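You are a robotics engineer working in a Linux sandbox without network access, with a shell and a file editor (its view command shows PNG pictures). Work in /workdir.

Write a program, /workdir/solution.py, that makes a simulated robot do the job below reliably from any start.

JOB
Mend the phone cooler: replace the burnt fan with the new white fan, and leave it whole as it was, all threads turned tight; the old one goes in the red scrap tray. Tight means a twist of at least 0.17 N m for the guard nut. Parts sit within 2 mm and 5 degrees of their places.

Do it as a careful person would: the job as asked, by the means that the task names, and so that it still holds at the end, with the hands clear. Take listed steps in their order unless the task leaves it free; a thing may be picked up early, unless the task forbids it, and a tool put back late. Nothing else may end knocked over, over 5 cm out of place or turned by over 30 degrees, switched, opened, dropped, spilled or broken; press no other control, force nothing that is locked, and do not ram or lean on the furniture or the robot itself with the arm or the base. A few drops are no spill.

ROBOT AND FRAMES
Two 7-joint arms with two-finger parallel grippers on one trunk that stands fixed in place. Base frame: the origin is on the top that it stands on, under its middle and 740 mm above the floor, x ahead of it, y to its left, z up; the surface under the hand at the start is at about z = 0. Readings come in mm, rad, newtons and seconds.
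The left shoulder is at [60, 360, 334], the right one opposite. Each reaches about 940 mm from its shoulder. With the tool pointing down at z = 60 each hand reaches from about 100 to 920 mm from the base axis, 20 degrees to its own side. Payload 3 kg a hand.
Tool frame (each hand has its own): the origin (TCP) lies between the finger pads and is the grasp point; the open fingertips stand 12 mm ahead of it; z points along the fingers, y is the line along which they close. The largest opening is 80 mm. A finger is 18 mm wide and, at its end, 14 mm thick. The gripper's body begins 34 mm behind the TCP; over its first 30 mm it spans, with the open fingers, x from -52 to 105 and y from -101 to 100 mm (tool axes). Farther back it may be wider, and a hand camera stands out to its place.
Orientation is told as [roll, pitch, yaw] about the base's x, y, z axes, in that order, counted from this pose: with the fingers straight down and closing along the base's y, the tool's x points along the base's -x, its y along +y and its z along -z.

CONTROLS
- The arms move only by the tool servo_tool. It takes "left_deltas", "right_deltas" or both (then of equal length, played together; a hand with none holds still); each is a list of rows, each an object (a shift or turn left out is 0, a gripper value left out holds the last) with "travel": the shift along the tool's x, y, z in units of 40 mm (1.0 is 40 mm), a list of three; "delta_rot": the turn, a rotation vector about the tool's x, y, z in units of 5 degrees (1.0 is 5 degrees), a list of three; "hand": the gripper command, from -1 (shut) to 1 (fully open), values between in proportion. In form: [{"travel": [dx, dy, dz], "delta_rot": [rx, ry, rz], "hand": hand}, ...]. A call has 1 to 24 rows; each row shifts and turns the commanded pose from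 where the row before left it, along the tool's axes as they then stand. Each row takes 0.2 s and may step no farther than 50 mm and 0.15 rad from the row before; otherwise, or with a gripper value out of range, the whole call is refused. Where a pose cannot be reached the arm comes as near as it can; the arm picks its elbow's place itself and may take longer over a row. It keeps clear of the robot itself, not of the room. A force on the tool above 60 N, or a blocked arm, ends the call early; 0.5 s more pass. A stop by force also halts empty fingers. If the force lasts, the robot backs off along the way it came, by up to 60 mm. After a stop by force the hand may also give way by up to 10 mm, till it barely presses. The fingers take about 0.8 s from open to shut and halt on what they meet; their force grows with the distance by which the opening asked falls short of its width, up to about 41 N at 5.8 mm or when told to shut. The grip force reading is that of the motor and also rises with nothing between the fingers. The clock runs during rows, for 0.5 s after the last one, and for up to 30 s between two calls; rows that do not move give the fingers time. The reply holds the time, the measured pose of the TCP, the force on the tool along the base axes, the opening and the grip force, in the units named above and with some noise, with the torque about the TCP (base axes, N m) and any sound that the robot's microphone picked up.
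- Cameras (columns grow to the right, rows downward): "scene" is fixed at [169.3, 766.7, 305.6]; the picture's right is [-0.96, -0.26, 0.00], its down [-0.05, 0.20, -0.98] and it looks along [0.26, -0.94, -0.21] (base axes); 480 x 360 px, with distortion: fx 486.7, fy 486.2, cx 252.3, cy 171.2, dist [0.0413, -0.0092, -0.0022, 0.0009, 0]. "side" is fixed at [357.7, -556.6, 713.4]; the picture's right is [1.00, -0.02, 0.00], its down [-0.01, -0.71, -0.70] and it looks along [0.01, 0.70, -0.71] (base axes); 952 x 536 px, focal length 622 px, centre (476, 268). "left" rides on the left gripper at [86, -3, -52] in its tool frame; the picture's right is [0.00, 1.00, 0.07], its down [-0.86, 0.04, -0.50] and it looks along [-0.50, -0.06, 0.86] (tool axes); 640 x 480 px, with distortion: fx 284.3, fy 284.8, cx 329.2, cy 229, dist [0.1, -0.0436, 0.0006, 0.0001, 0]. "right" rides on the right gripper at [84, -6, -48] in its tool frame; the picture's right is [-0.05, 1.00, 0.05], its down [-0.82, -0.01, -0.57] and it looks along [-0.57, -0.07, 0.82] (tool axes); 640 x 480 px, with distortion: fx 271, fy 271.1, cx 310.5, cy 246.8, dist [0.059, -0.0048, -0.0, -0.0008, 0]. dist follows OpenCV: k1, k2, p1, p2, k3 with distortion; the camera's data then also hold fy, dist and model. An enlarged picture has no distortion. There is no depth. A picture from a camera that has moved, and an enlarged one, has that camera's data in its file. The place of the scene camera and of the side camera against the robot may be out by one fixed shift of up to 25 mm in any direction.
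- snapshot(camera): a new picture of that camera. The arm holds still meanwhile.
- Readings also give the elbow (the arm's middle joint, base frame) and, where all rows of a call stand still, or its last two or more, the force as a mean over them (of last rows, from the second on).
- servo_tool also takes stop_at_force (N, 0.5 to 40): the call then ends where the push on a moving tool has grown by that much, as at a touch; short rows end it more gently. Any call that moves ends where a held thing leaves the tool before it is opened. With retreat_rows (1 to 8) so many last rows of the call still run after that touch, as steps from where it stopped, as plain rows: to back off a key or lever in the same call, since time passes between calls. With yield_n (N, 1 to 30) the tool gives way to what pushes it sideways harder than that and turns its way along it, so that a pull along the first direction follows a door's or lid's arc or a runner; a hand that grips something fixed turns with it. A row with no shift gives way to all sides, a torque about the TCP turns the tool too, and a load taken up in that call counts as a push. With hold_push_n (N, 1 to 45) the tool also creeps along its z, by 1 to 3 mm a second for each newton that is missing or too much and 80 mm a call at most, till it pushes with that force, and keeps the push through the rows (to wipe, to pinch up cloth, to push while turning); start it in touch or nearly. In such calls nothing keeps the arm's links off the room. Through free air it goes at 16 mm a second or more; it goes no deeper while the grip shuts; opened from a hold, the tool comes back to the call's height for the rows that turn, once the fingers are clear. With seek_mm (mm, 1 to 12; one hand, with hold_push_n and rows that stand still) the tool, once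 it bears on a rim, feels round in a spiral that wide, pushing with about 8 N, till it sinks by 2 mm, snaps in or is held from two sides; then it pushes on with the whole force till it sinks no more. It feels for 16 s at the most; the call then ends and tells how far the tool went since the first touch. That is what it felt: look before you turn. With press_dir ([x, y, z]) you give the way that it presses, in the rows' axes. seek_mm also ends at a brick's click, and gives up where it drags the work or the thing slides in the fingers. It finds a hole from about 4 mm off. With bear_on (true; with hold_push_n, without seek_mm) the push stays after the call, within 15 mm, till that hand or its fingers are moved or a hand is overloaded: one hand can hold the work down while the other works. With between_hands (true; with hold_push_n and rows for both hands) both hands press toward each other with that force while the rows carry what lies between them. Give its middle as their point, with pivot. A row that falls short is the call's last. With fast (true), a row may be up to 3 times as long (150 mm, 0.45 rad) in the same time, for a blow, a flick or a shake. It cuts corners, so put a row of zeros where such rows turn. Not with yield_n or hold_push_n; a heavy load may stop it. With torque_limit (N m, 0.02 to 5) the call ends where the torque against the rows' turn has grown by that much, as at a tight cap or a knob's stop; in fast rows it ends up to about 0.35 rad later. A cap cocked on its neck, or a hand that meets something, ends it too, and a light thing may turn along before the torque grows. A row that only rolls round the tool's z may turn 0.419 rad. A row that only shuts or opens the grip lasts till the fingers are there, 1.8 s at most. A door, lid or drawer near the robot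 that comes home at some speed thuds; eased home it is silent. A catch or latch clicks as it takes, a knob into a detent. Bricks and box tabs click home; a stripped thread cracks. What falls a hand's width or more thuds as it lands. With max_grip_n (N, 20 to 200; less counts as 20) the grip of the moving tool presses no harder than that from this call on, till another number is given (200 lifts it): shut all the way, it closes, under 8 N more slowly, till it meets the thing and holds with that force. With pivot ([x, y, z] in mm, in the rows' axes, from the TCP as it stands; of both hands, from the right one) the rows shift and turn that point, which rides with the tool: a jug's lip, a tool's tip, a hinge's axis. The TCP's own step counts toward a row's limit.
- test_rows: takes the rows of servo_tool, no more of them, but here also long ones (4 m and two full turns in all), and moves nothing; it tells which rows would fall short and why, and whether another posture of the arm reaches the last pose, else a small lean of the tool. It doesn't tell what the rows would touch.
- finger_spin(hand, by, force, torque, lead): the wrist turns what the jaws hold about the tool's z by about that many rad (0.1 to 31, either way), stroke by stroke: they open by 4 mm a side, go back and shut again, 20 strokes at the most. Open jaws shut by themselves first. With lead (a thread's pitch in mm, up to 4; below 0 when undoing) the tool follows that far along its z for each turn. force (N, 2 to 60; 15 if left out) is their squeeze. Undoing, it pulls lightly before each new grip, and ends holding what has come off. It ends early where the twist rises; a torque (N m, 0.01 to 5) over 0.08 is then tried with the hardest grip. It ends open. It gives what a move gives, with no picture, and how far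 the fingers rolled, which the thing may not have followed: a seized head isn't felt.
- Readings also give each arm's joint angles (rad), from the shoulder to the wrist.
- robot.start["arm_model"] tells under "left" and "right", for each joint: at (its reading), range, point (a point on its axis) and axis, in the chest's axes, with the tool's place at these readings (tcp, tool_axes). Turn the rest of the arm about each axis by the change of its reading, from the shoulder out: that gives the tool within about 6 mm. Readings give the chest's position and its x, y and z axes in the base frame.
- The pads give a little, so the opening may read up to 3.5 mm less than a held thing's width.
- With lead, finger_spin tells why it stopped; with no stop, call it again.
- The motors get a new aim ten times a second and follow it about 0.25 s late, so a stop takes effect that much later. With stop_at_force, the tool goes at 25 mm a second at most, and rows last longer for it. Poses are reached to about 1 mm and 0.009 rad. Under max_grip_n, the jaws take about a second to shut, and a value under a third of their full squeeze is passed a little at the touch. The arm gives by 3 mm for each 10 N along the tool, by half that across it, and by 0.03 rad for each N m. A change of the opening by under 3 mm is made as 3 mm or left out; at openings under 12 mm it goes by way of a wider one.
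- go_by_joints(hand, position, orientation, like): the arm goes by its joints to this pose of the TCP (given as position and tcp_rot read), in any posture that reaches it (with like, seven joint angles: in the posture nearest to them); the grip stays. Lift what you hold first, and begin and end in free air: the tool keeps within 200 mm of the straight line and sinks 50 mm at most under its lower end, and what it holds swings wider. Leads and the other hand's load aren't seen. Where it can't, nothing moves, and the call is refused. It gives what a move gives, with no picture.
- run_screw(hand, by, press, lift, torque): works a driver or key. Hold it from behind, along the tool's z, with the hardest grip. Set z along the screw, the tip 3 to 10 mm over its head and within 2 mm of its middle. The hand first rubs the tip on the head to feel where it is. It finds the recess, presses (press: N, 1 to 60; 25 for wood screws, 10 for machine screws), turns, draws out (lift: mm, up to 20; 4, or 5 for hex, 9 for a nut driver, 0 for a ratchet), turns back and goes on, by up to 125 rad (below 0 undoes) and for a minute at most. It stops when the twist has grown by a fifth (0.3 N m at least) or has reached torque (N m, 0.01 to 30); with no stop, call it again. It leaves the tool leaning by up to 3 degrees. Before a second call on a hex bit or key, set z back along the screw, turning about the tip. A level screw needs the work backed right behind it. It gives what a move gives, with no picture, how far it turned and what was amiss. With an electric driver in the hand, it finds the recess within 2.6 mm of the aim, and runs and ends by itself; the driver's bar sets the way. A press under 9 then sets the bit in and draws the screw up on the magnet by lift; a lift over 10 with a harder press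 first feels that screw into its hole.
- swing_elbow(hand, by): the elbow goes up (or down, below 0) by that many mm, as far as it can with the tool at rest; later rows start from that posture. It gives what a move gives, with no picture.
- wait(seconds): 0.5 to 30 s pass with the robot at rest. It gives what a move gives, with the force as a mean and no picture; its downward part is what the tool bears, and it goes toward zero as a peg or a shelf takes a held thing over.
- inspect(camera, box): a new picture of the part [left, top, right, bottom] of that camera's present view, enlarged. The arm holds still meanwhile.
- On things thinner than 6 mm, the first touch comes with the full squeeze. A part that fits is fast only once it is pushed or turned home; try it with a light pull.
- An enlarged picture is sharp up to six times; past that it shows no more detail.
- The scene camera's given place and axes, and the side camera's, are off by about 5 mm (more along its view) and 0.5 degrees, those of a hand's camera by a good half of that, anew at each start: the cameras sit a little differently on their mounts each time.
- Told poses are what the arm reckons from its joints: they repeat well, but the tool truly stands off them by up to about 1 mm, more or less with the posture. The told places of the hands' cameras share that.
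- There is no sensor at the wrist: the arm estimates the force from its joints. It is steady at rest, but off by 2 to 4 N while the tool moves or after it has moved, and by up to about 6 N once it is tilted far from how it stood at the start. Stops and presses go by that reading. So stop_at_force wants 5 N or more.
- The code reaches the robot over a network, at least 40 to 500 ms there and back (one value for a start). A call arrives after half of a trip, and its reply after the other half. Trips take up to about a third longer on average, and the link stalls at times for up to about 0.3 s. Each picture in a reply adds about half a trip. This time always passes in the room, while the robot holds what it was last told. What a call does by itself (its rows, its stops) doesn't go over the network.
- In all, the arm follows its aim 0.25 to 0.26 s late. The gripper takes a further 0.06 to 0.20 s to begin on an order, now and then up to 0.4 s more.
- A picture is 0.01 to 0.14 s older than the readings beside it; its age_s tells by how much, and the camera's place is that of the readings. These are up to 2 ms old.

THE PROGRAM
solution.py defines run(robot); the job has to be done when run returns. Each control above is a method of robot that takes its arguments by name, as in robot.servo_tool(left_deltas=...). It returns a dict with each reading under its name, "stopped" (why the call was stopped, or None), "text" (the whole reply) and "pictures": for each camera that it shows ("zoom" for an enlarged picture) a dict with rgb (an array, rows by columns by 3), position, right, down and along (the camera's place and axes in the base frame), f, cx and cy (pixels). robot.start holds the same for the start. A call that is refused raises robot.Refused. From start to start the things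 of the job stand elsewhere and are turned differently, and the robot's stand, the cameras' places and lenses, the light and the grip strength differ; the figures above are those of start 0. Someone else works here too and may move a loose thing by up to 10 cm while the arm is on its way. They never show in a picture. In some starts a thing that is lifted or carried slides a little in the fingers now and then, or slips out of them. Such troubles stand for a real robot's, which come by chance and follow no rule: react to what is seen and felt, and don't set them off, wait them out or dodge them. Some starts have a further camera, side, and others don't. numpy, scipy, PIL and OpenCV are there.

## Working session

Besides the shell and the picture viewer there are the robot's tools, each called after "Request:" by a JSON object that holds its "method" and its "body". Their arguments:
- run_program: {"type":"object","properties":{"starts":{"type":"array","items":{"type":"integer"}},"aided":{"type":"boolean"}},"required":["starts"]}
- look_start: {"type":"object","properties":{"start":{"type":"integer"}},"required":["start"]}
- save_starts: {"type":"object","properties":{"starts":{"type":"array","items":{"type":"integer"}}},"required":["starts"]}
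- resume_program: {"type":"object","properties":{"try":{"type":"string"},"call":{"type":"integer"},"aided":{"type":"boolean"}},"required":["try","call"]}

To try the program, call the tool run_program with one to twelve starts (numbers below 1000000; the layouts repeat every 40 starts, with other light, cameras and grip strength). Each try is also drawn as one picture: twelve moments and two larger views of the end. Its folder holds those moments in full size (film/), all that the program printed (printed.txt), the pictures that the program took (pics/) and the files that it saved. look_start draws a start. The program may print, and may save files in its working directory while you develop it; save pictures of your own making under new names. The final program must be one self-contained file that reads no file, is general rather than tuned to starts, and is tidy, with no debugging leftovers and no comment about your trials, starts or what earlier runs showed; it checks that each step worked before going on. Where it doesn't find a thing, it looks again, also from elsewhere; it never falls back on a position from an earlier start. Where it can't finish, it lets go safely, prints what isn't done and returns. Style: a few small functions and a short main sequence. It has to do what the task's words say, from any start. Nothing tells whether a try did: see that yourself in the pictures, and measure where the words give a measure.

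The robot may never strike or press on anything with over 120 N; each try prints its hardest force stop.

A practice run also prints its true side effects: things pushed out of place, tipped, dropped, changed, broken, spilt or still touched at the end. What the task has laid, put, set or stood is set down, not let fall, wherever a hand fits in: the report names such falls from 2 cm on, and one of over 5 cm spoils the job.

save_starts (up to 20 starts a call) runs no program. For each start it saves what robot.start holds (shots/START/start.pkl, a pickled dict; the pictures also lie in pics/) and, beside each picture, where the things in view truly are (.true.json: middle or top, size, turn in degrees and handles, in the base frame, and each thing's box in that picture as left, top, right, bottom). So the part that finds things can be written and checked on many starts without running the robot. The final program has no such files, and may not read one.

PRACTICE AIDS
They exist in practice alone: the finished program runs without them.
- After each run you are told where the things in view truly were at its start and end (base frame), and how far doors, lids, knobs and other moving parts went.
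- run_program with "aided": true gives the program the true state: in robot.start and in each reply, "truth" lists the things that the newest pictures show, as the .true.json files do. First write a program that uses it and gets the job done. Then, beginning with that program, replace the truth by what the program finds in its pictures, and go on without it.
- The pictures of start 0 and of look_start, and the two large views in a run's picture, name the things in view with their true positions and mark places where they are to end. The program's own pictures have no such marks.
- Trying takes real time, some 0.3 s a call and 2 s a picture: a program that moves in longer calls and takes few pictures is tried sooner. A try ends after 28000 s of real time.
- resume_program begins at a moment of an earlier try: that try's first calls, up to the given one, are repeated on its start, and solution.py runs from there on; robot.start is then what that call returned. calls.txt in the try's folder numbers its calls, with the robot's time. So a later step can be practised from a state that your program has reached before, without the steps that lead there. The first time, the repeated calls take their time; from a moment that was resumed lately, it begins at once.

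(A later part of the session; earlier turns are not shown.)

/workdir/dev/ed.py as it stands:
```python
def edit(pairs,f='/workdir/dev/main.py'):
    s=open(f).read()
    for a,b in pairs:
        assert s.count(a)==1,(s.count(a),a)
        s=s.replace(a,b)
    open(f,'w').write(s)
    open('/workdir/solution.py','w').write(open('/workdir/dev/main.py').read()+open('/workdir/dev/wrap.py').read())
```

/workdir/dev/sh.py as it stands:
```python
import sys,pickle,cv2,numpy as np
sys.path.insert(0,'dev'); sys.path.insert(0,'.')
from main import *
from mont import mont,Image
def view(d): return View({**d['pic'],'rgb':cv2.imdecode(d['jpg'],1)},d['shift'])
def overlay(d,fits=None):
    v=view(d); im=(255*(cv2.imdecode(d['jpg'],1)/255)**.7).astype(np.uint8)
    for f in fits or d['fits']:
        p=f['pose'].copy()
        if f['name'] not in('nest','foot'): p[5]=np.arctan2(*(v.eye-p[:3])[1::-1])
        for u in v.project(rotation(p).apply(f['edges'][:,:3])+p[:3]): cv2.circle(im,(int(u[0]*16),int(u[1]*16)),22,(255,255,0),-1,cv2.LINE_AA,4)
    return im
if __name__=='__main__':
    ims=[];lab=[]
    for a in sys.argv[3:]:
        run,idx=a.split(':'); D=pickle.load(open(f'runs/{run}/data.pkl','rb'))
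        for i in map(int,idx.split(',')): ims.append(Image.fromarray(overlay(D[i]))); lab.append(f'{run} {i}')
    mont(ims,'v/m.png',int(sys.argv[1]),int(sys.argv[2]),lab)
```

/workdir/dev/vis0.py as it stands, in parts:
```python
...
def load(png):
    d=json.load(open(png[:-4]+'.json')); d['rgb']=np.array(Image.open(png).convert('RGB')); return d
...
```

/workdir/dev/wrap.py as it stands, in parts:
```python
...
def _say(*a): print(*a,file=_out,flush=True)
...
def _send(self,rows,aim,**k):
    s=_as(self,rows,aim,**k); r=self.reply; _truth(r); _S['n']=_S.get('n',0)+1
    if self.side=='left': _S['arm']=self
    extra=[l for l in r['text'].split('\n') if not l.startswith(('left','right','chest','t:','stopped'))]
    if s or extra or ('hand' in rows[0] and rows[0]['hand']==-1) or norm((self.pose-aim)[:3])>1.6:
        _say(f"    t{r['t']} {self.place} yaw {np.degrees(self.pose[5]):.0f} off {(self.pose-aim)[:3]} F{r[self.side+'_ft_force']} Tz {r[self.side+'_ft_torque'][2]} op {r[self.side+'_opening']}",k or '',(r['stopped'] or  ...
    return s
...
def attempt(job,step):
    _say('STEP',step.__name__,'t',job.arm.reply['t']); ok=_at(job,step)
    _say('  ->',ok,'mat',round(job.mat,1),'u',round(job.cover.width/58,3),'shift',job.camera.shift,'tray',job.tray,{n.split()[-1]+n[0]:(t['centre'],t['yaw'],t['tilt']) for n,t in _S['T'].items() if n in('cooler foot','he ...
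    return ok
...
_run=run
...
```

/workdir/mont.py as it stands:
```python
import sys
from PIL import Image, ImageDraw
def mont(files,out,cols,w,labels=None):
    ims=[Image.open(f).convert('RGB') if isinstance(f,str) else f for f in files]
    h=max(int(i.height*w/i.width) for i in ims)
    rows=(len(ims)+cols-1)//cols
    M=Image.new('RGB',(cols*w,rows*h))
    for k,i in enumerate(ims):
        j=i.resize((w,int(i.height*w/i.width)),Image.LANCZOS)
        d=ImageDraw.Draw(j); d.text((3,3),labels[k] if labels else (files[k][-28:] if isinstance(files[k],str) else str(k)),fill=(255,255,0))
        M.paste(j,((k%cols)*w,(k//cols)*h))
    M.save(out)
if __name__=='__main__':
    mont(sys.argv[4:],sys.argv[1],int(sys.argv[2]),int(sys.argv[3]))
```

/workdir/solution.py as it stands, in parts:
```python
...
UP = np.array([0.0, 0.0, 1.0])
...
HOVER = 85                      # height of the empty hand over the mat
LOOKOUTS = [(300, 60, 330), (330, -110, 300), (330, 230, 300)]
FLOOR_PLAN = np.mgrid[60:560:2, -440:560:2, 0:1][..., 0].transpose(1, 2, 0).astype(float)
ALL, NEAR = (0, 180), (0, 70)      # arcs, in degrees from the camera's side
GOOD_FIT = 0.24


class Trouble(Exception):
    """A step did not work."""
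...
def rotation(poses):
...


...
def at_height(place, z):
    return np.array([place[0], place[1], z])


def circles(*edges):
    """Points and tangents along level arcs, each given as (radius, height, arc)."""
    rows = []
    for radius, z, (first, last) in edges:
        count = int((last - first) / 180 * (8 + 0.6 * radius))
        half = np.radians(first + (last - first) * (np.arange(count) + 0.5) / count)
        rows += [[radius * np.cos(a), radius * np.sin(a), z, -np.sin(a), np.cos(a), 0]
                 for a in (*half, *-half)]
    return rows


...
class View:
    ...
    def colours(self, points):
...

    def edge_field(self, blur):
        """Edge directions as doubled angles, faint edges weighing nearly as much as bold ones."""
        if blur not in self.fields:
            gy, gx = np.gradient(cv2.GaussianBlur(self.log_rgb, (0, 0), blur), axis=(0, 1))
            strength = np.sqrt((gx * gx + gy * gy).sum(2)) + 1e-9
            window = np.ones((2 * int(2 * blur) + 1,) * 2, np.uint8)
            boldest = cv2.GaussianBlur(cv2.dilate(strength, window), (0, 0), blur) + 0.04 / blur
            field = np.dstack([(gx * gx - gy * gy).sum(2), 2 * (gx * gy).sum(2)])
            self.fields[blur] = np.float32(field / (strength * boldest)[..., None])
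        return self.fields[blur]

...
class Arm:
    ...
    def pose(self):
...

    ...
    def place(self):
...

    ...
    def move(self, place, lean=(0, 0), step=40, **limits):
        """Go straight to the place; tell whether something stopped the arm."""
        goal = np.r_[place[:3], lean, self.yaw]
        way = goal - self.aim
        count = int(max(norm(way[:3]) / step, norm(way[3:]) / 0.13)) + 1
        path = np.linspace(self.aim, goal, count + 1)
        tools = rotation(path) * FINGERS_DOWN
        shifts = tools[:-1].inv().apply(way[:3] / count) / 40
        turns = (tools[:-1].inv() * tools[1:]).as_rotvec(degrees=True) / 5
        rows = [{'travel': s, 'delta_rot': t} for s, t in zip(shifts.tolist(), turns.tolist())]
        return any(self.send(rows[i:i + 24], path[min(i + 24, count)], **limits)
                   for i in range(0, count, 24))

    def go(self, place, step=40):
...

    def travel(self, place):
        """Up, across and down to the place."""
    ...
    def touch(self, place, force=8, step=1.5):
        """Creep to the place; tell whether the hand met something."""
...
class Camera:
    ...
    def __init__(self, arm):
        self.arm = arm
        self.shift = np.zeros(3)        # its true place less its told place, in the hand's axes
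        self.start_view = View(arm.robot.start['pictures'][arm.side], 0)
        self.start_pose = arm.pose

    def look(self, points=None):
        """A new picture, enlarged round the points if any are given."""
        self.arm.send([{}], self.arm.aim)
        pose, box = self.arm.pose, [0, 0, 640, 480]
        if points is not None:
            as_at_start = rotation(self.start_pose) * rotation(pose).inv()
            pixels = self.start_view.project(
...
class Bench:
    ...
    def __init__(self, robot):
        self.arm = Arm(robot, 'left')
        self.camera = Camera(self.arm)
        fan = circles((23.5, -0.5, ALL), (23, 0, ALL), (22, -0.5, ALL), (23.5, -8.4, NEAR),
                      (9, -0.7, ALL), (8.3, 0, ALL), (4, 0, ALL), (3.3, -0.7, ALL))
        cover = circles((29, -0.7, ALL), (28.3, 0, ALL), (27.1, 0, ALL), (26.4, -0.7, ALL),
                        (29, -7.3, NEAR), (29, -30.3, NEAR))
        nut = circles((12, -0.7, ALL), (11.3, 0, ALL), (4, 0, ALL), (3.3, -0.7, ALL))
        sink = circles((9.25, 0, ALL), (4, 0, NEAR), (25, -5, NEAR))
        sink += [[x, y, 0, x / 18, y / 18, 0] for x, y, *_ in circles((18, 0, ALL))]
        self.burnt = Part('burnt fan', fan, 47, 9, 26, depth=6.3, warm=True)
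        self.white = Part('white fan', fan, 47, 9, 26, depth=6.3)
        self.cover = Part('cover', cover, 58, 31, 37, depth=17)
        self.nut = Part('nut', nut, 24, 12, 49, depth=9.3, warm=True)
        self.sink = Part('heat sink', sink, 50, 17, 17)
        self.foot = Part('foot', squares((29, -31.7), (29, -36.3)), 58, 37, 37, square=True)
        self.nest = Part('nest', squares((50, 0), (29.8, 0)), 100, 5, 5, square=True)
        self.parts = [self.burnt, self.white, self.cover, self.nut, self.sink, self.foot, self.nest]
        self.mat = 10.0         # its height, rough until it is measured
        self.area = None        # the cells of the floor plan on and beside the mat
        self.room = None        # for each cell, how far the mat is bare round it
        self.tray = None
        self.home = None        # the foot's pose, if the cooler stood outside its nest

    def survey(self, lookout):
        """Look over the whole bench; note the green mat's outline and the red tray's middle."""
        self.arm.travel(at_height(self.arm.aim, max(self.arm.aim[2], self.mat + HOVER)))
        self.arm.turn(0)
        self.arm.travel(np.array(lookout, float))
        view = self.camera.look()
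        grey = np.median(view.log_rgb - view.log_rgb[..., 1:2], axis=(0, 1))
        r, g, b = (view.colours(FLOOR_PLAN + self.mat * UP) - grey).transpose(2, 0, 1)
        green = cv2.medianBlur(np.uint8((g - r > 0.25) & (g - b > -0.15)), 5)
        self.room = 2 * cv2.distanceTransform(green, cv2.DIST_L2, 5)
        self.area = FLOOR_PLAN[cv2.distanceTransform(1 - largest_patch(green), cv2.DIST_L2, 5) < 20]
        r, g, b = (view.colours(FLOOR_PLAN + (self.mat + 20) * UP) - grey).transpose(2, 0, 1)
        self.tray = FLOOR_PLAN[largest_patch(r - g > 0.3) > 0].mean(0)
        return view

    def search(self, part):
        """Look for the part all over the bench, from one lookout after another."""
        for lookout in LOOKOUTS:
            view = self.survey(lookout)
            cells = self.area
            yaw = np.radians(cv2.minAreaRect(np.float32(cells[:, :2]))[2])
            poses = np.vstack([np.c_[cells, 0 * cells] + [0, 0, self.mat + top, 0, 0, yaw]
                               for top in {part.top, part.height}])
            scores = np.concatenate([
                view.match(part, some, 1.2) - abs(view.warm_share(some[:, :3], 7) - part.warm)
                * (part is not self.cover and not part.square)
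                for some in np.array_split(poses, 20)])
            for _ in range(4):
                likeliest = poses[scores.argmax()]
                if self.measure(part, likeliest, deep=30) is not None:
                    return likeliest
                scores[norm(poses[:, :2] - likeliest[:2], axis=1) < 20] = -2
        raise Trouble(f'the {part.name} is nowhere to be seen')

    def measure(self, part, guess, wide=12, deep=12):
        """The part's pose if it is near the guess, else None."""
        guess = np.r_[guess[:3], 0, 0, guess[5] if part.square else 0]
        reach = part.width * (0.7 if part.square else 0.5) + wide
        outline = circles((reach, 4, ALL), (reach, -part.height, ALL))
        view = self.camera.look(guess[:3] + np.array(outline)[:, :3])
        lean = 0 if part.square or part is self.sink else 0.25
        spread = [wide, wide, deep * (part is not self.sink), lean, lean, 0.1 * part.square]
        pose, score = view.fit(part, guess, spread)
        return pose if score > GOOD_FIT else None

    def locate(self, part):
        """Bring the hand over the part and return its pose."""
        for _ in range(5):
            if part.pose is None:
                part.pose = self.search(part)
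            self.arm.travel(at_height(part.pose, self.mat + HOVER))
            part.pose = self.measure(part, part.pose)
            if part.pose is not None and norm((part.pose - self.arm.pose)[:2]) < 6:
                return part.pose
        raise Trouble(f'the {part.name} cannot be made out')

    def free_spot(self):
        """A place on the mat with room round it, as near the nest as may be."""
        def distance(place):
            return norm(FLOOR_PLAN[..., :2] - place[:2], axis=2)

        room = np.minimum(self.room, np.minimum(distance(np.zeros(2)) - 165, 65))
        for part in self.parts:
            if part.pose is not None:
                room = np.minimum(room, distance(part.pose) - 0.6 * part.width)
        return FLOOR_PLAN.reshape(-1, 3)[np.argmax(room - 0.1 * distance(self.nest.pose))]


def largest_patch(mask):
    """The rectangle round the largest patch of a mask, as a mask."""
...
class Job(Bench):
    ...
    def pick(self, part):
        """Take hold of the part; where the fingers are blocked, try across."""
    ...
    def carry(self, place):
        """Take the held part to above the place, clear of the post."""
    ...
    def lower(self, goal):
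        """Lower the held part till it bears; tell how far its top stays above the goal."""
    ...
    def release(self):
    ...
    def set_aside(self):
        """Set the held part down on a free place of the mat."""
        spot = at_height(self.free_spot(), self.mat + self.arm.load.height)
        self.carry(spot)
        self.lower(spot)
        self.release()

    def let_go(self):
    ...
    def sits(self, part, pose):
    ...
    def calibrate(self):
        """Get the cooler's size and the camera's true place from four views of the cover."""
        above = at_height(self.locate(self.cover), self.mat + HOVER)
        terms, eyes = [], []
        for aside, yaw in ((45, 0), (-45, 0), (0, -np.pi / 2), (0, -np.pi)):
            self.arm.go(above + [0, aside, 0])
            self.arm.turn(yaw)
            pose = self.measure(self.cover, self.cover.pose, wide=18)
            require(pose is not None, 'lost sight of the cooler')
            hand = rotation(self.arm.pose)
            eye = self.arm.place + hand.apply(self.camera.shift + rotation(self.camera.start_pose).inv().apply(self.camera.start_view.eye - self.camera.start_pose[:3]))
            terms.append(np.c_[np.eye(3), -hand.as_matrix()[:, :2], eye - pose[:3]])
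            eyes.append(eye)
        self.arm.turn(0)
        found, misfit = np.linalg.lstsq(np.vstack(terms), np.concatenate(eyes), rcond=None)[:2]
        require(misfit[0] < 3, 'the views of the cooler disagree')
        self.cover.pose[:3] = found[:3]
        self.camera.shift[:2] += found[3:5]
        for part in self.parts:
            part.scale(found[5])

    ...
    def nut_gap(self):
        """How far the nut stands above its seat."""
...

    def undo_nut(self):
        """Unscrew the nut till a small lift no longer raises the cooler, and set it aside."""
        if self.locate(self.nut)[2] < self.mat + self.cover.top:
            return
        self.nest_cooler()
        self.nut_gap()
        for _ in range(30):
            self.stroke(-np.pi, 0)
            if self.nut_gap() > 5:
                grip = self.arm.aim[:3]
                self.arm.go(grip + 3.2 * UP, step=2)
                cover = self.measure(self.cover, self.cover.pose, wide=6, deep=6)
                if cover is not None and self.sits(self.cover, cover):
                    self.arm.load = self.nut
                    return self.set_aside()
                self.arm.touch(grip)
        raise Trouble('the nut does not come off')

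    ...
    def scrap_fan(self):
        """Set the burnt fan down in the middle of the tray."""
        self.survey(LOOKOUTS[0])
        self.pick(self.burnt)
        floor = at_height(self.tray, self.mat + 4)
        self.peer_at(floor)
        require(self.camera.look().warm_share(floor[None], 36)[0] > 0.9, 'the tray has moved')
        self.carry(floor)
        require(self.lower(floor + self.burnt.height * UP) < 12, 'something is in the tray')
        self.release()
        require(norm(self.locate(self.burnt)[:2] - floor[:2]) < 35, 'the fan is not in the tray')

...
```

```bash
cd /workdir && cat > dev/e3.py <<'E'
from ed import edit
edit([
("LOOKOUTS = [(300, 60, 330), (330, -110, 300), (330, 230, 300)]\n",
 "SHOULDER = np.array([60.0, 360.0])\nLOOKOUTS = [(300, 60, 330), (250, -110, 300), (250, 150, 300)]\n"),
('''def circles(*edges):''','''def within_reach(place):
    """The place, or the nearest one to it that the left arm can fold up for."""
    outward = place[:2] - SHOULDER
    least = np.interp(place[2], [20, 50, 80, 110], [215, 236, 255, 268])
    return at_height(SHOULDER + outward * max(1, least / norm(outward)), place[2])


def plan_distance(place):
    return norm(FLOOR_PLAN[..., :2] - place[:2], axis=2)


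def circles(*edges):'''),
("goal = np.r_[place[:3], lean, self.yaw]","goal = np.r_[within_reach(place), lean, self.yaw]"),
('''        self.start_pose = arm.pose

''','''        self.start_pose = arm.pose

    @property
    def eye(self):
        told = rotation(self.start_pose).inv().apply(self.start_view.eye - self.start_pose[:3])
        return self.arm.place + rotation(self.arm.pose).apply(told + self.shift)

'''),
('''            hand = rotation(self.arm.pose)
            eye = self.arm.place + hand.apply(self.camera.shift + rotation(self.camera.start_pose).inv().apply(self.camera.start_view.eye - self.camera.start_pose[:3]))
            terms.append(np.c_[np.eye(3), -hand.as_matrix()[:, :2], eye - pose[:3]])
            eyes.append(eye)
''','''            hand_axes = rotation(self.arm.pose).as_matrix()
            terms.append(np.c_[np.eye(3), -hand_axes[:, :2], self.camera.eye - pose[:3]])
            eyes.append(self.camera.eye)
'''),
("        self.tray = None\n",""),
('''"""Look over the whole bench; note the green mat's outline and the red tray's middle."""''',
 '''"""Look over the whole bench; note the green mat's outline and where it is bare."""'''),
('''        grey = np.median(view.log_rgb - view.log_rgb[..., 1:2], axis=(0, 1))
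        r, g, b = (view.colours(FLOOR_PLAN + self.mat * UP) - grey).transpose(2, 0, 1)
''','''        r, g, b = view.plan(self.mat)
'''),
('''        r, g, b = (view.colours(FLOOR_PLAN + (self.mat + 20) * UP) - grey).transpose(2, 0, 1)
        self.tray = FLOOR_PLAN[largest_patch(r - g > 0.3) > 0].mean(0)
        return view
''','''        return view

    def find_tray(self):
        """The middle of the red tray's floor."""
        for lookout in LOOKOUTS:
            r, g, _ = self.survey(lookout).plan(self.mat + 20)
            cells = FLOOR_PLAN[largest_patch(r - g > 0.3) > 0]
            if min(cv2.minAreaRect(np.float32(cells[:, :2]))[1]) > 95:
                return at_height(cells.mean(0), self.mat + 4)
        raise Trouble('the scrap tray is nowhere to be seen')
'''),
('''    def edge_field(self, blur):''','''    def plan(self, height):
        """Red, green and blue over the floor plan at this height, less the colour cast."""
        cast = np.median(self.log_rgb - self.log_rgb[..., 1:2], axis=(0, 1))
        return (self.colours(FLOOR_PLAN + height * UP) - cast).transpose(2, 0, 1)

    def edge_field(self, blur):'''),
('''            for _ in range(4):
                likeliest = poses[scores.argmax()]
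                if self.measure(part, likeliest, deep=30) is not None:
''','''            if part in (self.white, self.burnt) and self.cover.pose is not None:
                scores[norm(poses[:, :2] - self.cover.pose[:2], axis=1) < 25] = -2
            for _ in range(4):
                likeliest = poses[scores.argmax()]
                if self.measure(part, likeliest, deep=30, least=CLEAR_FIT) is not None:
'''),
("GOOD_FIT = 0.24\n","FAIR_FIT, CLEAR_FIT = 0.24, 0.35\n"),
("wide=12, deep=12):","wide=12, deep=12, least=FAIR_FIT):"),
("score > GOOD_FIT","score > least"),
('''            if part.pose is None:
                part.pose = self.search(part)
            self.arm.travel(at_height(part.pose, self.mat + HOVER))
            part.pose = self.measure(part, part.pose)
            if part.pose is not None and norm((part.pose - self.arm.pose)[:2]) < 6:
''','''            guess = self.search(part) if part.pose is None else part.pose
            self.arm.travel(at_height(guess, self.mat + HOVER))
            part.pose = self.measure(part, guess)
            if part.pose is not None and norm((part.pose - guess)[:2]) < 6:
'''),
('''        def distance(place):
            return norm(FLOOR_PLAN[..., :2] - place[:2], axis=2)

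        room = np.minimum(self.room, np.minimum(distance(np.zeros(2)) - 165, 65))
        for part in self.parts:
            if part.pose is not None:
                room = np.minimum(room, distance(part.pose) - 0.6 * part.width)
        return FLOOR_PLAN.reshape(-1, 3)[np.argmax(room - 0.1 * distance(self.nest.pose))]
''','''        rooms = [self.room, plan_distance(np.zeros(2)) - 165, plan_distance(SHOULDER) - 225]
        rooms += [plan_distance(part.pose) - 0.6 * part.width
                  for part in self.parts if part.pose is not None]
        merit = np.min(rooms, axis=0).clip(max=65) - 0.1 * plan_distance(self.nest.pose)
        return FLOOR_PLAN.reshape(-1, 3)[merit.argmax()]
'''),
('''        spot = at_height(self.free_spot(), self.mat + self.arm.load.height)
        self.carry(spot)
        self.lower(spot)
        self.release()
''','''        for _ in range(4):
            spot = at_height(self.free_spot(), self.mat + self.arm.load.height)
            self.carry(spot)
            if self.lower(spot) < 4:
                break
            self.room = np.minimum(self.room, plan_distance(spot) - 30)
        self.release()
'''),
('''    def undo_nut(self):
        """Unscrew the nut till a small lift no longer raises the cooler, and set it aside."""
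''','''    def nut_lifts_off(self):
        """Raise the held nut by stages; if the cooler comes along, set it down again."""
        start = self.arm.aim[:3]
        for lift in (3.5, 8):
            self.arm.go(start + lift * UP, step=2)
            cover = self.measure(self.cover, self.cover.pose, wide=6, deep=8)
            if cover is None or cover[2] - self.cover.pose[2] > 0.3 * lift:
                self.arm.touch(start)
                return False
        return True

    def undo_nut(self):
'''),
('''            if self.nut_gap() > 5:
                grip = self.arm.aim[:3]
                self.arm.go(grip + 3.2 * UP, step=2)
                cover = self.measure(self.cover, self.cover.pose, wide=6, deep=6)
                if cover is not None and self.sits(self.cover, cover):
                    self.arm.load = self.nut
                    return self.set_aside()
                self.arm.touch(grip)
''','''            if self.nut_gap() > 5 and self.nut_lifts_off():
                self.arm.load = self.nut
                return self.set_aside()
'''),
('''        self.survey(LOOKOUTS[0])
        self.pick(self.burnt)
        floor = at_height(self.tray, self.mat + 4)
''','''        floor = self.find_tray()
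        self.pick(self.burnt)
'''),
])
edit([("'tray',job.tray,",""),("('left','right','chest','t:','stopped')","('left','right','chest','t:','stopped','head')"),(">1.6:",">2.5:")],f='/workdir/dev/wrap.py')
E
python dev/e3.py && python -c "import ast;ast.parse(open('solution.py').read())"; nproc
```

```text
2
```

Request:
{"method": "run_program", "body": {"starts": [1,2,13,14,36,5], "aided": true}}

```text
start 1: the program crashed; ended at 300 s after 218 calls; force stops 0; side effects: none; picture: runs/028_start1/film.png
truly, at the start (base frame, mm): heat sink middle [257.0, 40.0, 25.0], turned -95.0 degrees; white fan middle [238.0, -175.0, 16.0], turned 85.0 degrees; fan shroud middle [257.0, 40.0, 29.0], turned -95.0 degrees; fan guard middle [257.0, 40.0, 46.0], turned -95.0 degrees; guard nut middle [257.0, 40.0, 56.0], turned -95.0 degrees; burnt fan middle [257.0, 40.0, 34.0], turned -95.0 degrees; red scrap tray top [272.0, 250.0, 15.0], turned -79.0 degrees; phone cooler leaflet middle [513.0, 107.0, 131.0], turned -95.0 degrees; red scrap tray middle [272.0, 250.0, 25.0], turned -79.0 degrees; parts bin middle [443.0, -417.0, 56.0], turned -86.0 degrees; cooler foot middle [257.0, 40.0, 35.0], turned -95.0 degrees; repair pallet middle [225.0, 43.0, 8.0], turned -95.0 degrees
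truly, at the end (base frame, mm): heat sink middle [257.0, 39.0, 25.0], turned -95.0 degrees; white fan middle [238.0, -175.0, 16.0], turned 85.0 degrees; fan shroud middle [257.0, 39.0, 29.0], turned -96.0 degrees; fan guard middle [299.0, 149.0, 15.0], turned -96.0 degrees; guard nut middle [264.0, -87.0, 17.0], turned -96.0 degrees; burnt fan middle [257.0, 39.0, 34.0], turned -95.0 degrees; red scrap tray top [272.0, 252.0, 15.0], turned -79.0 degrees; cooler foot middle [257.0, 40.0, 35.0], turned -95.0 degrees; repair pallet middle [225.0, 43.0, 8.0], turned -95.0 degrees; red scrap tray middle [272.0, 252.0, 25.0], turned -79.0 degrees; phone cooler leaflet middle [513.0, 107.0, 131.0], turned -95.0 degrees; parts bin middle [460.0, -602.0, 56.0], turned -95.0 degrees; parts bin middle [443.0, -417.0, 56.0], turned -86.0 degrees
Traceback (most recent call last):
  File "solution.py", line 696, in run
    try: _run(robot)
         ~~~~^^^^^^^
  File "solution.py", line 646, in run
    while steps and attempt(job, steps[0][1]):
                    ~~~~~~~^^^^^^^^^^^^^^^^^^
  File "solution.py", line 688, in attempt
    _say('STEP',step.__name__,'t',job.arm.reply['t']); ok=_at(job,step)
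                                                          ~~~^^^^^^^^^^
  File "solution.py", line 622, in attempt
    step()
    ~~~~^^
  File "solution.py", line 549, in remove_cover
    self.check_bare(self.burnt)
    ~~~~~~~~~~~~~~~^^^^^^^^^^^^
  File "solution.py", line 544, in check_bare
    require(self.sits(part, self.locate(part)), f'the {part.name} does not sit right')
                            ~~~~~~~~~~~^^^^^^
  File "solution.py", line 338, in locate
    if part.pose is not None and norm((part.pose - guess)[:2]) < 6:
                                       ~~~~~~~~~~^~~~~~~
ValueError: operands could not be broadcast together with shapes (6,) (3,)

start 2: the program crashed; ended at 266 s after 225 calls; force stops 0; side effects: cooler foot was pushed out of place; picture: runs/028_start2/film.png
truly, at the start (base frame, mm): heat sink middle [369.0, 161.0, 22.0], turned -85.0 degrees; white fan middle [290.0, -269.0, 12.0], turned 126.0 degrees; fan shroud middle [369.0, 161.0, 26.0], turned -85.0 degrees; fan guard middle [369.0, 161.0, 42.0], turned -85.0 degrees; guard nut middle [369.0, 161.0, 54.0], turned -25.0 degrees; burnt fan middle [369.0, 161.0, 30.0], turned -85.0 degrees; red scrap tray top [419.0, 258.0, 11.0], turned 70.0 degrees; phone cooler leaflet middle [605.0, 37.0, 127.0], turned -91.0 degrees; repair pallet middle [319.0, 2.0, 4.0], turned -97.0 degrees; blue t-shirt middle [367.0, 603.0, 38.0], its own corners (two of the hem, then the upper outer ends) [[274.0, 607.0, -2.0], [380.0, 620.0, -4.0], [273.0, 489.0, 7.0], [307.0, 670.0, -4.0]], the middle of its top edge [472.0, 559.0, -1.0], 12% lying open; cooler foot middle [369.0, 161.0, 31.0], turned -85.0 degrees; red scrap tray middle [419.0, 258.0, 20.0], turned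 70.0 degrees
truly, at the end (base frame, mm): heat sink middle [350.0, -2.0, 22.0], turned -96.0 degrees; white fan middle [290.0, -269.0, 12.0], turned 126.0 degrees; fan shroud middle [350.0, -2.0, 26.0], turned -97.0 degrees; fan guard middle [280.0, 116.0, 12.0], turned -97.0 degrees; guard nut middle [300.0, -120.0, 14.0], turned 144.0 degrees; burnt fan middle [350.0, -2.0, 30.0], turned -96.0 degrees; red scrap tray top [419.0, 258.0, 11.0], turned 70.0 degrees; cooler foot middle [351.0, -2.0, 31.0], turned -97.0 degrees; repair pallet middle [319.0, 2.0, 4.0], turned -97.0 degrees; phone cooler leaflet middle [605.0, 37.0, 127.0], turned -91.0 degrees; red scrap tray middle [419.0, 258.0, 20.0], turned 70.0 degrees; parts bin middle [561.0, -452.0, 58.0], turned -93.0 degrees; parts bin middle [538.0, -649.0, 58.0], turned -97.0 degrees
Traceback (most recent call last):
  File "solution.py", line 696, in run
    try: _run(robot)
         ~~~~^^^^^^^
  File "solution.py", line 646, in run
    while steps and attempt(job, steps[0][1]):
                    ~~~~~~~^^^^^^^^^^^^^^^^^^
  File "solution.py", line 688, in attempt
    _say('STEP',step.__name__,'t',job.arm.reply['t']); ok=_at(job,step)
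                                                          ~~~^^^^^^^^^^
  File "solution.py", line 622, in attempt
    step()
    ~~~~^^
  File "solution.py", line 549, in remove_cover
    self.check_bare(self.burnt)
    ~~~~~~~~~~~~~~~^^^^^^^^^^^^
  File "solution.py", line 544, in check_bare
    require(self.sits(part, self.locate(part)), f'the {part.name} does not sit right')
                            ~~~~~~~~~~~^^^^^^
  File "solution.py", line 338, in locate
    if part.pose is not None and norm((part.pose - guess)[:2]) < 6:
                                       ~~~~~~~~~~^~~~~~~
ValueError: operands could not be broadcast together with shapes (6,) (3,)

start 13: the program crashed; ended at 272 s after 199 calls; force stops 0; side effects: none; picture: runs/028_start13/film.png
truly, at the start (base frame, mm): white fan middle [275.0, -242.0, 8.0], turned 160.0 degrees; fan shroud middle [277.0, -29.0, 21.0], turned -93.0 degrees; fan guard middle [277.0, -29.0, 37.0], turned -93.0 degrees; guard nut middle [277.0, -29.0, 47.0], turned -104.0 degrees; burnt fan middle [277.0, -29.0, 25.0], turned -93.0 degrees; red scrap tray top [305.0, 178.0, 7.0], turned 179.0 degrees; phone cooler leaflet middle [495.0, -93.0, 124.0], turned -87.0 degrees; parts bin middle [499.0, -486.0, 57.0], turned -81.0 degrees; red scrap tray middle [305.0, 178.0, 16.0], turned 179.0 degrees; cooler foot middle [277.0, -29.0, 26.0], turned -93.0 degrees; repair pallet middle [247.0, -28.0, 0.0], turned -93.0 degrees
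truly, at the end (base frame, mm): heat sink middle [277.0, -29.0, 17.0], turned -92.0 degrees; white fan middle [275.0, -242.0, 8.0], turned 160.0 degrees; fan shroud middle [220.0, 76.0, 15.0], turned -91.0 degrees; fan guard middle [220.0, 76.0, 30.0], turned -91.0 degrees; guard nut middle [250.0, -152.0, 9.0], turned -105.0 degrees; burnt fan middle [277.0, -29.0, 25.0], turned -92.0 degrees; red scrap tray top [305.0, 177.0, 7.0], turned 179.0 degrees; cooler foot middle [277.0, -29.0, 26.0], turned -92.0 degrees; repair pallet middle [247.0, -28.0, 0.0], turned -93.0 degrees; phone cooler leaflet middle [495.0, -93.0, 124.0], turned -87.0 degrees; red scrap tray middle [305.0, 177.0, 16.0], turned 179.0 degrees; parts bin middle [499.0, -486.0, 57.0], turned -81.0 degrees; parts bin middle [479.0, -681.0, 57.0], turned -88.0 degrees
Traceback (most recent call last):
  File "solution.py", line 696, in run
    try: _run(robot)
         ~~~~^^^^^^^
  File "solution.py", line 646, in run
    while steps and attempt(job, steps[0][1]):
                    ~~~~~~~^^^^^^^^^^^^^^^^^^
  File "solution.py", line 688, in attempt
    _say('STEP',step.__name__,'t',job.arm.reply['t']); ok=_at(job,step)
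                                                          ~~~^^^^^^^^^^
  File "solution.py", line 622, in attempt
    step()
    ~~~~^^
  File "solution.py", line 549, in remove_cover
    self.check_bare(self.burnt)
    ~~~~~~~~~~~~~~~^^^^^^^^^^^^
  File "solution.py", line 544, in check_bare
    require(self.sits(part, self.locate(part)), f'the {part.name} does not sit right')
                            ~~~~~~~~~~~^^^^^^
  File "solution.py", line 338, in locate
    if part.pose is not None and norm((part.pose - guess)[:2]) < 6:
                                       ~~~~~~~~~~^~~~~~~
ValueError: operands could not be broadcast together with shapes (6,) (3,)

start 14: the program crashed; ended at 265 s after 177 calls; force stops 0; side effects: none; picture: runs/028_start14/film.png
truly, at the start (base frame, mm): heat sink middle [292.0, 153.0, 14.0], turned -88.0 degrees; white fan middle [321.0, -31.0, 6.0], turned 5.0 degrees; fan shroud middle [292.0, 153.0, 18.0], turned -88.0 degrees; fan guard middle [292.0, 153.0, 33.0], turned -88.0 degrees; guard nut middle [292.0, 153.0, 44.0], turned -89.0 degrees; burnt fan middle [292.0, 153.0, 22.0], turned -88.0 degrees; red scrap tray top [286.0, 353.0, 5.0], turned 2.0 degrees; phone cooler leaflet middle [524.0, 262.0, 123.0], turned -81.0 degrees; red scrap tray middle [286.0, 353.0, 14.0], turned 2.0 degrees; cooler foot middle [292.0, 153.0, 23.0], turned -88.0 degrees
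truly, at the end (base frame, mm): heat sink middle [292.0, 153.0, 14.0], turned -88.0 degrees; white fan middle [321.0, -31.0, 6.0], turned 5.0 degrees; fan shroud middle [234.0, -40.0, 12.0], turned -88.0 degrees; fan guard middle [234.0, -41.0, 27.0], turned -88.0 degrees; guard nut middle [258.0, 35.0, 7.0], turned 92.0 degrees; burnt fan middle [292.0, 153.0, 22.0], turned -88.0 degrees; red scrap tray top [286.0, 352.0, 5.0], turned 2.0 degrees; cooler foot middle [292.0, 153.0, 23.0], turned -87.0 degrees; repair pallet middle [264.0, 152.0, -2.0], turned -88.0 degrees; red scrap tray middle [286.0, 352.0, 14.0], turned 2.0 degrees; phone cooler leaflet middle [524.0, 262.0, 123.0], turned -81.0 degrees; parts bin middle [545.0, -475.0, 57.0], turned -86.0 degrees
Traceback (most recent call last):
  File "solution.py", line 696, in run
    try: _run(robot)
         ~~~~^^^^^^^
  File "solution.py", line 646, in run
    while steps and attempt(job, steps[0][1]):
                    ~~~~~~~^^^^^^^^^^^^^^^^^^
  File "solution.py", line 688, in attempt
    _say('STEP',step.__name__,'t',job.arm.reply['t']); ok=_at(job,step)
                                                          ~~~^^^^^^^^^^
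  File "solution.py", line 622, in attempt
    step()
    ~~~~^^
  File "solution.py", line 549, in remove_cover
    self.check_bare(self.burnt)
    ~~~~~~~~~~~~~~~^^^^^^^^^^^^
  File "solution.py", line 544, in check_bare
    require(self.sits(part, self.locate(part)), f'the {part.name} does not sit right')
                            ~~~~~~~~~~~^^^^^^
  File "solution.py", line 338, in locate
    if part.pose is not None and norm((part.pose - guess)[:2]) < 6:
                                       ~~~~~~~~~~^~~~~~~
ValueError: operands could not be broadcast together with shapes (6,) (3,)

start 36: the program crashed; ended at 260 s after 183 calls; force stops 0; side effects: none; picture: runs/028_start36/film.png
truly, at the start (base frame, mm): heat sink middle [258.0, 47.0, 23.0], turned -96.0 degrees; white fan middle [262.0, -144.0, 14.0], turned -131.0 degrees; fan shroud middle [258.0, 47.0, 27.0], turned -96.0 degrees; fan guard middle [258.0, 47.0, 43.0], turned -96.0 degrees; guard nut middle [258.0, 47.0, 53.0], turned 151.0 degrees; burnt fan middle [258.0, 47.0, 31.0], turned -96.0 degrees; red scrap tray top [283.0, 262.0, 13.0], turned 58.0 degrees; phone cooler leaflet middle [466.0, -5.0, 130.0], turned -98.0 degrees; cooler foot middle [258.0, 47.0, 32.0], turned -96.0 degrees; red scrap tray middle [283.0, 262.0, 24.0], turned 58.0 degrees; repair pallet middle [227.0, 50.0, 6.0], turned -96.0 degrees; parts bin middle [451.0, -388.0, 60.0], turned -88.0 degrees
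truly, at the end (base frame, mm): heat sink middle [256.0, 47.0, 23.0], turned -96.0 degrees; white fan middle [262.0, -144.0, 14.0], turned -131.0 degrees; fan shroud middle [250.0, 158.0, 21.0], turned -98.0 degrees; fan guard middle [250.0, 158.0, 37.0], turned -98.0 degrees; guard nut middle [217.0, -72.0, 15.0], turned -28.0 degrees; burnt fan middle [256.0, 47.0, 31.0], turned -96.0 degrees; red scrap tray top [283.0, 262.0, 13.0], turned 58.0 degrees; cooler foot middle [256.0, 47.0, 32.0], turned -96.0 degrees; repair pallet middle [227.0, 50.0, 6.0], turned -96.0 degrees; phone cooler leaflet middle [466.0, -5.0, 130.0], turned -98.0 degrees; red scrap tray middle [283.0, 262.0, 24.0], turned 58.0 degrees; parts bin middle [412.0, -589.0, 60.0], turned -96.0 degrees; parts bin middle [451.0, -388.0, 60.0], turned -88.0 degrees
Traceback (most recent call last):
  File "solution.py", line 696, in run
    try: _run(robot)
         ~~~~^^^^^^^
  File "solution.py", line 646, in run
    while steps and attempt(job, steps[0][1]):
                    ~~~~~~~^^^^^^^^^^^^^^^^^^
  File "solution.py", line 688, in attempt
    _say('STEP',step.__name__,'t',job.arm.reply['t']); ok=_at(job,step)
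                                                          ~~~^^^^^^^^^^
  File "solution.py", line 622, in attempt
    step()
    ~~~~^^
  File "solution.py", line 549, in remove_cover
    self.check_bare(self.burnt)
    ~~~~~~~~~~~~~~~^^^^^^^^^^^^
  File "solution.py", line 544, in check_bare
    require(self.sits(part, self.locate(part)), f'the {part.name} does not sit right')
                            ~~~~~~~~~~~^^^^^^
  File "solution.py", line 338, in locate
    if part.pose is not None and norm((part.pose - guess)[:2]) < 6:
                                       ~~~~~~~~~~^~~~~~~
ValueError: operands could not be broadcast together with shapes (6,) (3,)

start 5: the program crashed; ended at 271 s after 238 calls; force stops 0; side effects: cooler foot was pushed out of place; picture: runs/028_start5/film.png
truly, at the start (base frame, mm): heat sink middle [266.0, 153.0, 16.0], turned -75.0 degrees; white fan middle [291.0, -233.0, 7.0], turned -159.0 degrees; fan shroud middle [266.0, 153.0, 20.0], turned -75.0 degrees; fan guard middle [266.0, 153.0, 36.0], turned -75.0 degrees; guard nut middle [266.0, 153.0, 47.0], turned -88.0 degrees; burnt fan middle [266.0, 153.0, 24.0], turned -75.0 degrees; red scrap tray top [298.0, 255.0, 6.0], turned 89.0 degrees; phone cooler leaflet middle [510.0, 29.0, 123.0], turned -96.0 degrees; red scrap tray middle [298.0, 255.0, 16.0], turned 89.0 degrees; blue t-shirt middle [232.0, 642.0, 34.0], its own corners (two of the hem, then the upper outer ends) [[138.0, 634.0, -7.0], [242.0, 660.0, -8.0], [151.0, 517.0, 2.0], [164.0, 701.0, -9.0]], the middle of its top edge [341.0, 610.0, -6.0], 12% lying open; repair pallet middle [253.0, 39.0, -1.0], turned -90.0 degrees
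truly, at the end (base frame, mm): heat sink middle [284.0, 40.0, 16.0], turned -90.0 degrees; white fan middle [291.0, -233.0, 7.0], turned -159.0 degrees; fan shroud middle [206.0, -139.0, 14.0], turned -88.0 degrees; fan guard middle [206.0, -138.0, 30.0], turned -88.0 degrees; guard nut middle [267.0, -87.0, 9.0], turned 76.0 degrees; burnt fan middle [284.0, 40.0, 24.0], turned -90.0 degrees; red scrap tray top [298.0, 255.0, 6.0], turned 89.0 degrees; cooler foot middle [284.0, 40.0, 25.0], turned -90.0 degrees; repair pallet middle [253.0, 39.0, -1.0], turned -90.0 degrees; phone cooler leaflet middle [510.0, 29.0, 123.0], turned -96.0 degrees; red scrap tray middle [298.0, 255.0, 16.0], turned 89.0 degrees; parts bin middle [528.0, -579.0, 55.0], turned -92.0 degrees; parts bin middle [534.0, -398.0, 55.0], turned -97.0 degrees
Traceback (most recent call last):
  File "solution.py", line 696, in run
    try: _run(robot)
         ~~~~^^^^^^^
  File "solution.py", line 646, in run
    while steps and attempt(job, steps[0][1]):
                    ~~~~~~~^^^^^^^^^^^^^^^^^^
  File "solution.py", line 688, in attempt
    _say('STEP',step.__name__,'t',job.arm.reply['t']); ok=_at(job,step)
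                                                          ~~~^^^^^^^^^^
  File "solution.py", line 622, in attempt
    step()
    ~~~~^^
  File "solution.py", line 549, in remove_cover
    self.check_bare(self.burnt)
    ~~~~~~~~~~~~~~~^^^^^^^^^^^^
  File "solution.py", line 544, in check_bare
    require(self.sits(part, self.locate(part)), f'the {part.name} does not sit right')
                            ~~~~~~~~~~~^^^^^^
  File "solution.py", line 338, in locate
    if part.pose is not None and norm((part.pose - guess)[:2]) < 6:
                                       ~~~~~~~~~~^~~~~~~
ValueError: operands could not be broadcast together with shapes (6,) (3,)
```

```bash
cd /workdir && cat > dev/e4.py <<'E'
from ed import edit
edit([("norm((part.pose - guess)[:2]) < 6","norm(part.pose[:2] - guess[:2]) < 6")])
edit([("    try: _run(robot)\n","    try: _run(robot)\n    except Exception as e:\n        import traceback; _say(traceback.format_exc()); print('CRASH',repr(e))\n")],f='/workdir/dev/wrap.py')
E
python dev/e4.py; for s in 1 2; do grep -B9 -A7 "STEP remove_cover" runs/028_start$s/log.txt | sed 's/  */ /g' | cut -c1-250; echo; done; grep -A5 "STEP remove_cover" runs/025_start1/log.txt | sed 's/  */ /g' | cut -c1-250
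```

```text
 [35] nut [255.1 39.3 69.3] [ 0.1 -0. 0. ] sc 0.56 rel [-0.6 -0.2 -2.5] err [-0.9 -0.7 0.3] tt0
 [36] cover [255.9 39.1 52.8] [-0. 0.1 0. ] sc 0.31 rel [ -0.2 -0.7 -22. ] err [-1.1 -0.9 -0.2] tt0
 t241.2 [256. 40. 71.1] yaw -180 off [ 0.2 0.3 -0.6] F[0.2, -1.2, -1.1] Tz -0.16 op 23.9 
 [37] nut [256.4 39.4 69.6] [-0. -0.3 0. ] sc 0.57 rel [ 0.3 -0.3 -1.8] err [-0.6 -0.6 -0.4] tt0
 [38] cover [256.5 39.3 49.7] [0.2 0.1 0. ] sc 0.35 rel [ 0.5 -0.5 -25.2] err [-0.5 -0.7 -0.3] tt0
 [39] cover [256.4 39.2 49.7] [0.2 0. 0. ] sc 0.38 rel [ 0.4 -0.4 -29.6] err [-0.6 -0.8 -0.3] tt0
 [40] nut [262.5 -87.4 78.6] [0.1 0.2 0. ] sc 0.55 rel [-0. -0.3 -1.6] err [-1.5 -0.4 0.6] tt0
 t263.9 [262.5 -87.7 25.7] yaw -0 off [ 0.5 -0. 6.9] F[0.1, 0.8, -1.5] Tz -0.12 op 23.9 {'stop_at_force': 8} row 6 FORCE 
 -> True mat 10.6 u 1.049 shift [-1.5 0.1 3. ] {'sinkh': ([257.0, 40.0, 25.0], -95.0, 0), 'shroudf': ([257.0, 40.0, 29.0], -96.0, 0), 'guardf': ([257.0, 40.0, 46.0], -95.0, 0), 'footc': ([257.0, 40.0, 35.0], -95.0, 0)}
STEP remove_cover t 267.3
 [41] cover [256.4 39.3 49.6] [ 0.3 -0. 0. ] sc 0.60 rel [ 0.6 -0.3 -46.2] err [-0.6 -0.7 -0.4] tt0
 t278.3 [256.5 39.5 43.7] yaw -0 off [ 0.1 0.1 -0.3] F[-0.9, -0.1, 0.2] Tz -0.3 op 60.4 
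 [42] cover [297.8 147.1 97.1] [0.3 0. 0. ] sc 0.47 rel [-0.3 -0.2 6.3] err [-0.2 -0.9 0.1] tt0
 [43] burnt fan [266.4 39.6 27.5] [-0.4 1.3 0. ] sc 0.25 rel [ 10.7 -0.2 -69.2] err [ 9.4 0.6 -10.5] tt0

 [38] nut [349.2 -1.7 65.6] [-0.2 -0.1 0. ] sc 0.57 rel [-1.6 0.1 -2.8] err [-0.8 0.3 0.6] tt0
 [39] cover [349. -2.6 48.4] [-0.2 0.1 0. ] sc 0.32 rel [ -0.6 -0.3 -22.1] err [-0. 0.4 -0.6] tt0
 t214.4 [350.3 -2.1 67.8] yaw -180 off [ 0.2 -0. -0.3] F[-0.9, -1.8, -1.7] Tz -0.07 op 24.2 
 [40] nut [350.5 -2. 65.5] [-0.3 0.1 0. ] sc 0.56 rel [ 0.2 0.1 -2.4] err [-0.5 0. 0.5] tt0
 [41] cover [350.5 -2.5 46.1] [-0.2 0.2 0. ] sc 0.34 rel [ 0.5 -0.3 -25.4] err [-0.5 0.5 0.1] tt0
 [42] cover [350.5 -2.4 46.1] [-0.1 -0.1 0. ] sc 0.42 rel [ 0.3 -0.2 -30. ] err [-0.5 0.6 0.1] tt0
 [43] nut [ 299.9 -119.7 73.8] [-0.6 0.1 0. ] sc 0.57 rel [ 0. 0.2 -2.6] err [-1.1 0.3 -0.2] tt0
 t233.9 [ 299.1 -120.2 22.5] yaw -0 off [-0.9 -0. 6. ] F[0.6, 1.0, 1.1] Tz -0.1 op 24.2 {'stop_at_force': 8} row 6 FORCE 
 -> True mat 7.2 u 1.052 shift [-1.3 3.5 0.3] {'sinkh': ([351.0, -2.0, 22.0], -96.0, 0), 'shroudf': ([350.0, -2.0, 26.0], -97.0, 0), 'guardf': ([351.0, -3.0, 42.0], -96.0, 0), 'footc': ([351.0, -2.0, 31.0], -97.0, 0)}
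STEP remove_cover t 237.5
 [44] cover [350.6 -2.5 46. ] [-0.1 -0.1 0. ] sc 0.61 rel [ 0.6 0.2 -46.7] err [-0.4 0.5 -0. ] tt0
 t247.1 [350.7 -2.6 40.3] yaw -0 off [ 0.1 -0.1 -0.1] F[-0.3, -0.8, 1.1] Tz -0.03 op 60.6 
 [45] cover [279.5 116.2 93.7] [-0.2 0.1 0. ] sc 0.51 rel [-0.3 0.3 5.8] err [-0.5 0.2 -0.3] tt0
 [46] burnt fan [362.1 -2.9 22.9] [-0.3 1.2 0. ] sc 0.26 rel [ 12.6 -0.8 -69.7] err [ 12.1 -0.9 -12.1] tt0

STEP remove_cover t 266.2
 [40] cover [256.3 39.3 49.6] [ 0.2 -0. 0. ] sc 0.60 rel [ 0.2 0.2 -45.4] err [-0.7 -0.7 -0.4] tt0
 t277.6 [256.3 39.4 44. ] yaw -0 off [-0. 0.1 -0.1] F[-0.4, 0.1, -1.0] Tz -0.16 op 60.4 
 [41] cover [298.2 147.1 96.6] [0.3 0. 0. ] sc 0.55 rel [-0.4 0. 5.4] err [-0.8 -0.9 -0.4] tt0
 t291.5 [299.1 147.5 37.8] yaw -0 off [ 0.7 -0.5 6. ] F[0.3, -1.4, 2.8] Tz -0.12 op 60.4 {'stop_at_force': 8} row 5 FORCE 
 [42] burnt fan [256.5 39.3 37.7] [ 0.2 -0.2 0. ] sc 0.50 rel [ 0.8 -0.3 -58.3] err [-0.5 -0.7 -0.3] tt0
```

```bash
cd /workdir && python dev/sh.py 3 520 028_start1:42,43 028_start2:45,46 025_start1:41,42; python - <<'E'
import pickle
D=pickle.load(open('runs/028_start1/data.pkl','rb'))
for n in('fan shroud','fan guard','heat sink','burnt fan'): print({k:v for k,v in D[43]['T'][n].items() if k!='box'})
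E
cat dev/vis1.py | head -60
```

```text
{'name': 'fan shroud', 'centre': [257.0, 39.0, 29.0], 'size': [61.0, 61.0, 24.0], 'yaw': -96.0, 'tilt': 0, 'foot_top_z': [17.0, 42.0]}
{'name': 'fan guard', 'centre': [299.0, 149.0, 15.0], 'size': [61.0, 61.0, 8.0], 'yaw': -96.0, 'tilt': 0, 'foot_top_z': [11.0, 20.0]}
{'name': 'heat sink', 'centre': [257.0, 39.0, 25.0], 'size': [52.0, 52.0, 7.0], 'yaw': -95.0, 'tilt': 0, 'foot_top_z': [22.0, 29.0]}
{'name': 'burnt fan', 'centre': [257.0, 39.0, 34.0], 'size': [49.0, 49.0, 9.0], 'yaw': -95.0, 'tilt': 0, 'foot_top_z': [29.0, 38.0]}
import numpy as np, cv2, pickle, time
from scipy.spatial.transform import Rotation
ALL, NEAR, FAR = (0,180), (0,70), (100,180)
def circles(*edges):
    out=[]
    for r,z,(lo,hi) in edges:
        n=int((hi-lo)/180*(8+r*.6))
        a=np.radians(lo+(hi-lo)*(np.arange(n)+.5)/n); a=np.r_[a,-a]
        out.append(np.c_[r*np.cos(a),r*np.sin(a),0*a+z,-np.sin(a),np.cos(a),0*a])
    return np.vstack(out)
def squares(*edges):
    out=[]
    for h,z,corner in edges:
        for c,s in ((1,0),(0,1),(-1,0),(0,-1)):
            out+=[[h*c-t*s,h*s+t*c,z,-s,c,0] for t in np.linspace(corner-h,h-corner,16)]
    return np.array(out)
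class View:
    def __init__(s,pic,shift=0):
        s.rgb=np.asarray(pic['rgb'],np.uint8); s.eye=np.array(pic['position'],float)+shift
        s.axes=np.array([pic['right'],pic['down'],pic['along']],float); s.f=pic['f']; s.c=np.array([pic['cx'],pic['cy']]); s.fields={}
    def project(s,P):
        q=(P-s.eye)@s.axes.T
        return (q[...,:2]/q[...,2:]*s.f+s.c).astype(np.float32)
    def field(s,sig):
        if sig not in s.fields:
            L=cv2.GaussianBlur(np.log(s.rgb.astype(np.float32)+20),(0,0),sig)
            gy,gx=np.gradient(L,axis=(0,1))
            a=(gx*gx-gy*gy).sum(2); b=2*(gx*gy).sum(2); m=np.sqrt((gx*gx+gy*gy).sum(2))+1e-9
            k=2*int(2*sig)+1
            top=cv2.GaussianBlur(cv2.dilate(m,np.ones((k,k),np.uint8)),(0,0),sig)
            s.fields[sig]=(np.dstack([a,b])/(m*(top+0.04/sig))[...,None]).astype(np.float32)
        return s.fields[sig]
    def match(s,M,poses,sig):
        R=Rotation.from_euler('XYZ',poses[:,3:]).as_matrix().transpose(0,2,1)
        P=M[:,:3]@R+poses[:,None,:3]
        uv=s.project(P); t=s.project(P+M[:,3:]@R)-uv
        F=cv2.remap(s.field(sig),uv,None,cv2.INTER_LINEAR)
        tx,ty=t[...,0],t[...,1]
        return ((F[...,0]*(ty*ty-tx*tx)-F[...,1]*2*tx*ty)/(tx*tx+ty*ty)).mean(1)
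    def fit(s,M,guess,spread):
        rng=np.random.default_rng(0); spread=np.array(spread,float)
        ray=guess[:3]-s.eye; dist=np.linalg.norm(ray); size=np.abs(M[:,:2]).max()
        guess=np.r_[guess[:3],0,0,np.arctan2(-ray[1],-ray[0])]
        basis=np.vstack([np.diag([1,1,1,1/size,1/size,1/size]),np.r_[ray/size,0,0,0]])*(spread>0)
        poses=guess+spread*rng.uniform(-1,1,(5000,6))
        for mm in (.8,.8,.5,.5,.3,.3,.2,.2,.12,.12,.07,.04,.02,.01):
            sc=s.match(M,poses,max(1.,mm*s.f/dist)); best=poses[np.argsort(-sc)[:int(5+60*mm)]]
            poses=np.vstack([best,rng.choice(best,600)+.6*mm*rng.normal(size=(600,7))@basis])
        return best[0],sc.max()
def draw(v,M,pose,im=None,col=(255,255,0)):
    im=v.rgb.copy() if im is None else im
    P=M[:,:3]@Rotation.from_euler('XYZ',pose[3:]).as_matrix().T+pose[:3]
    for u in v.project(P): cv2.circle(im,(int(u[0]*16),int(u[1]*16)),18,col,-1,cv2.LINE_AA,4)
    return im
def bottom(t): return np.r_[t['centre'][:2],t['centre'][2]-t['size'][2]/2]
def profile(v,pose,u,rs,zs,arc):
    H=np.zeros((len(zs),len(rs)))
    R=Rotation.from_euler('XYZ',pose[3:]).as_matrix()
    poses=np.tile(pose,(len(zs),1)); poses[:,:3]+=zs[:,None]*u*R[:,2]
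    for j,r in enumerate(rs):
```

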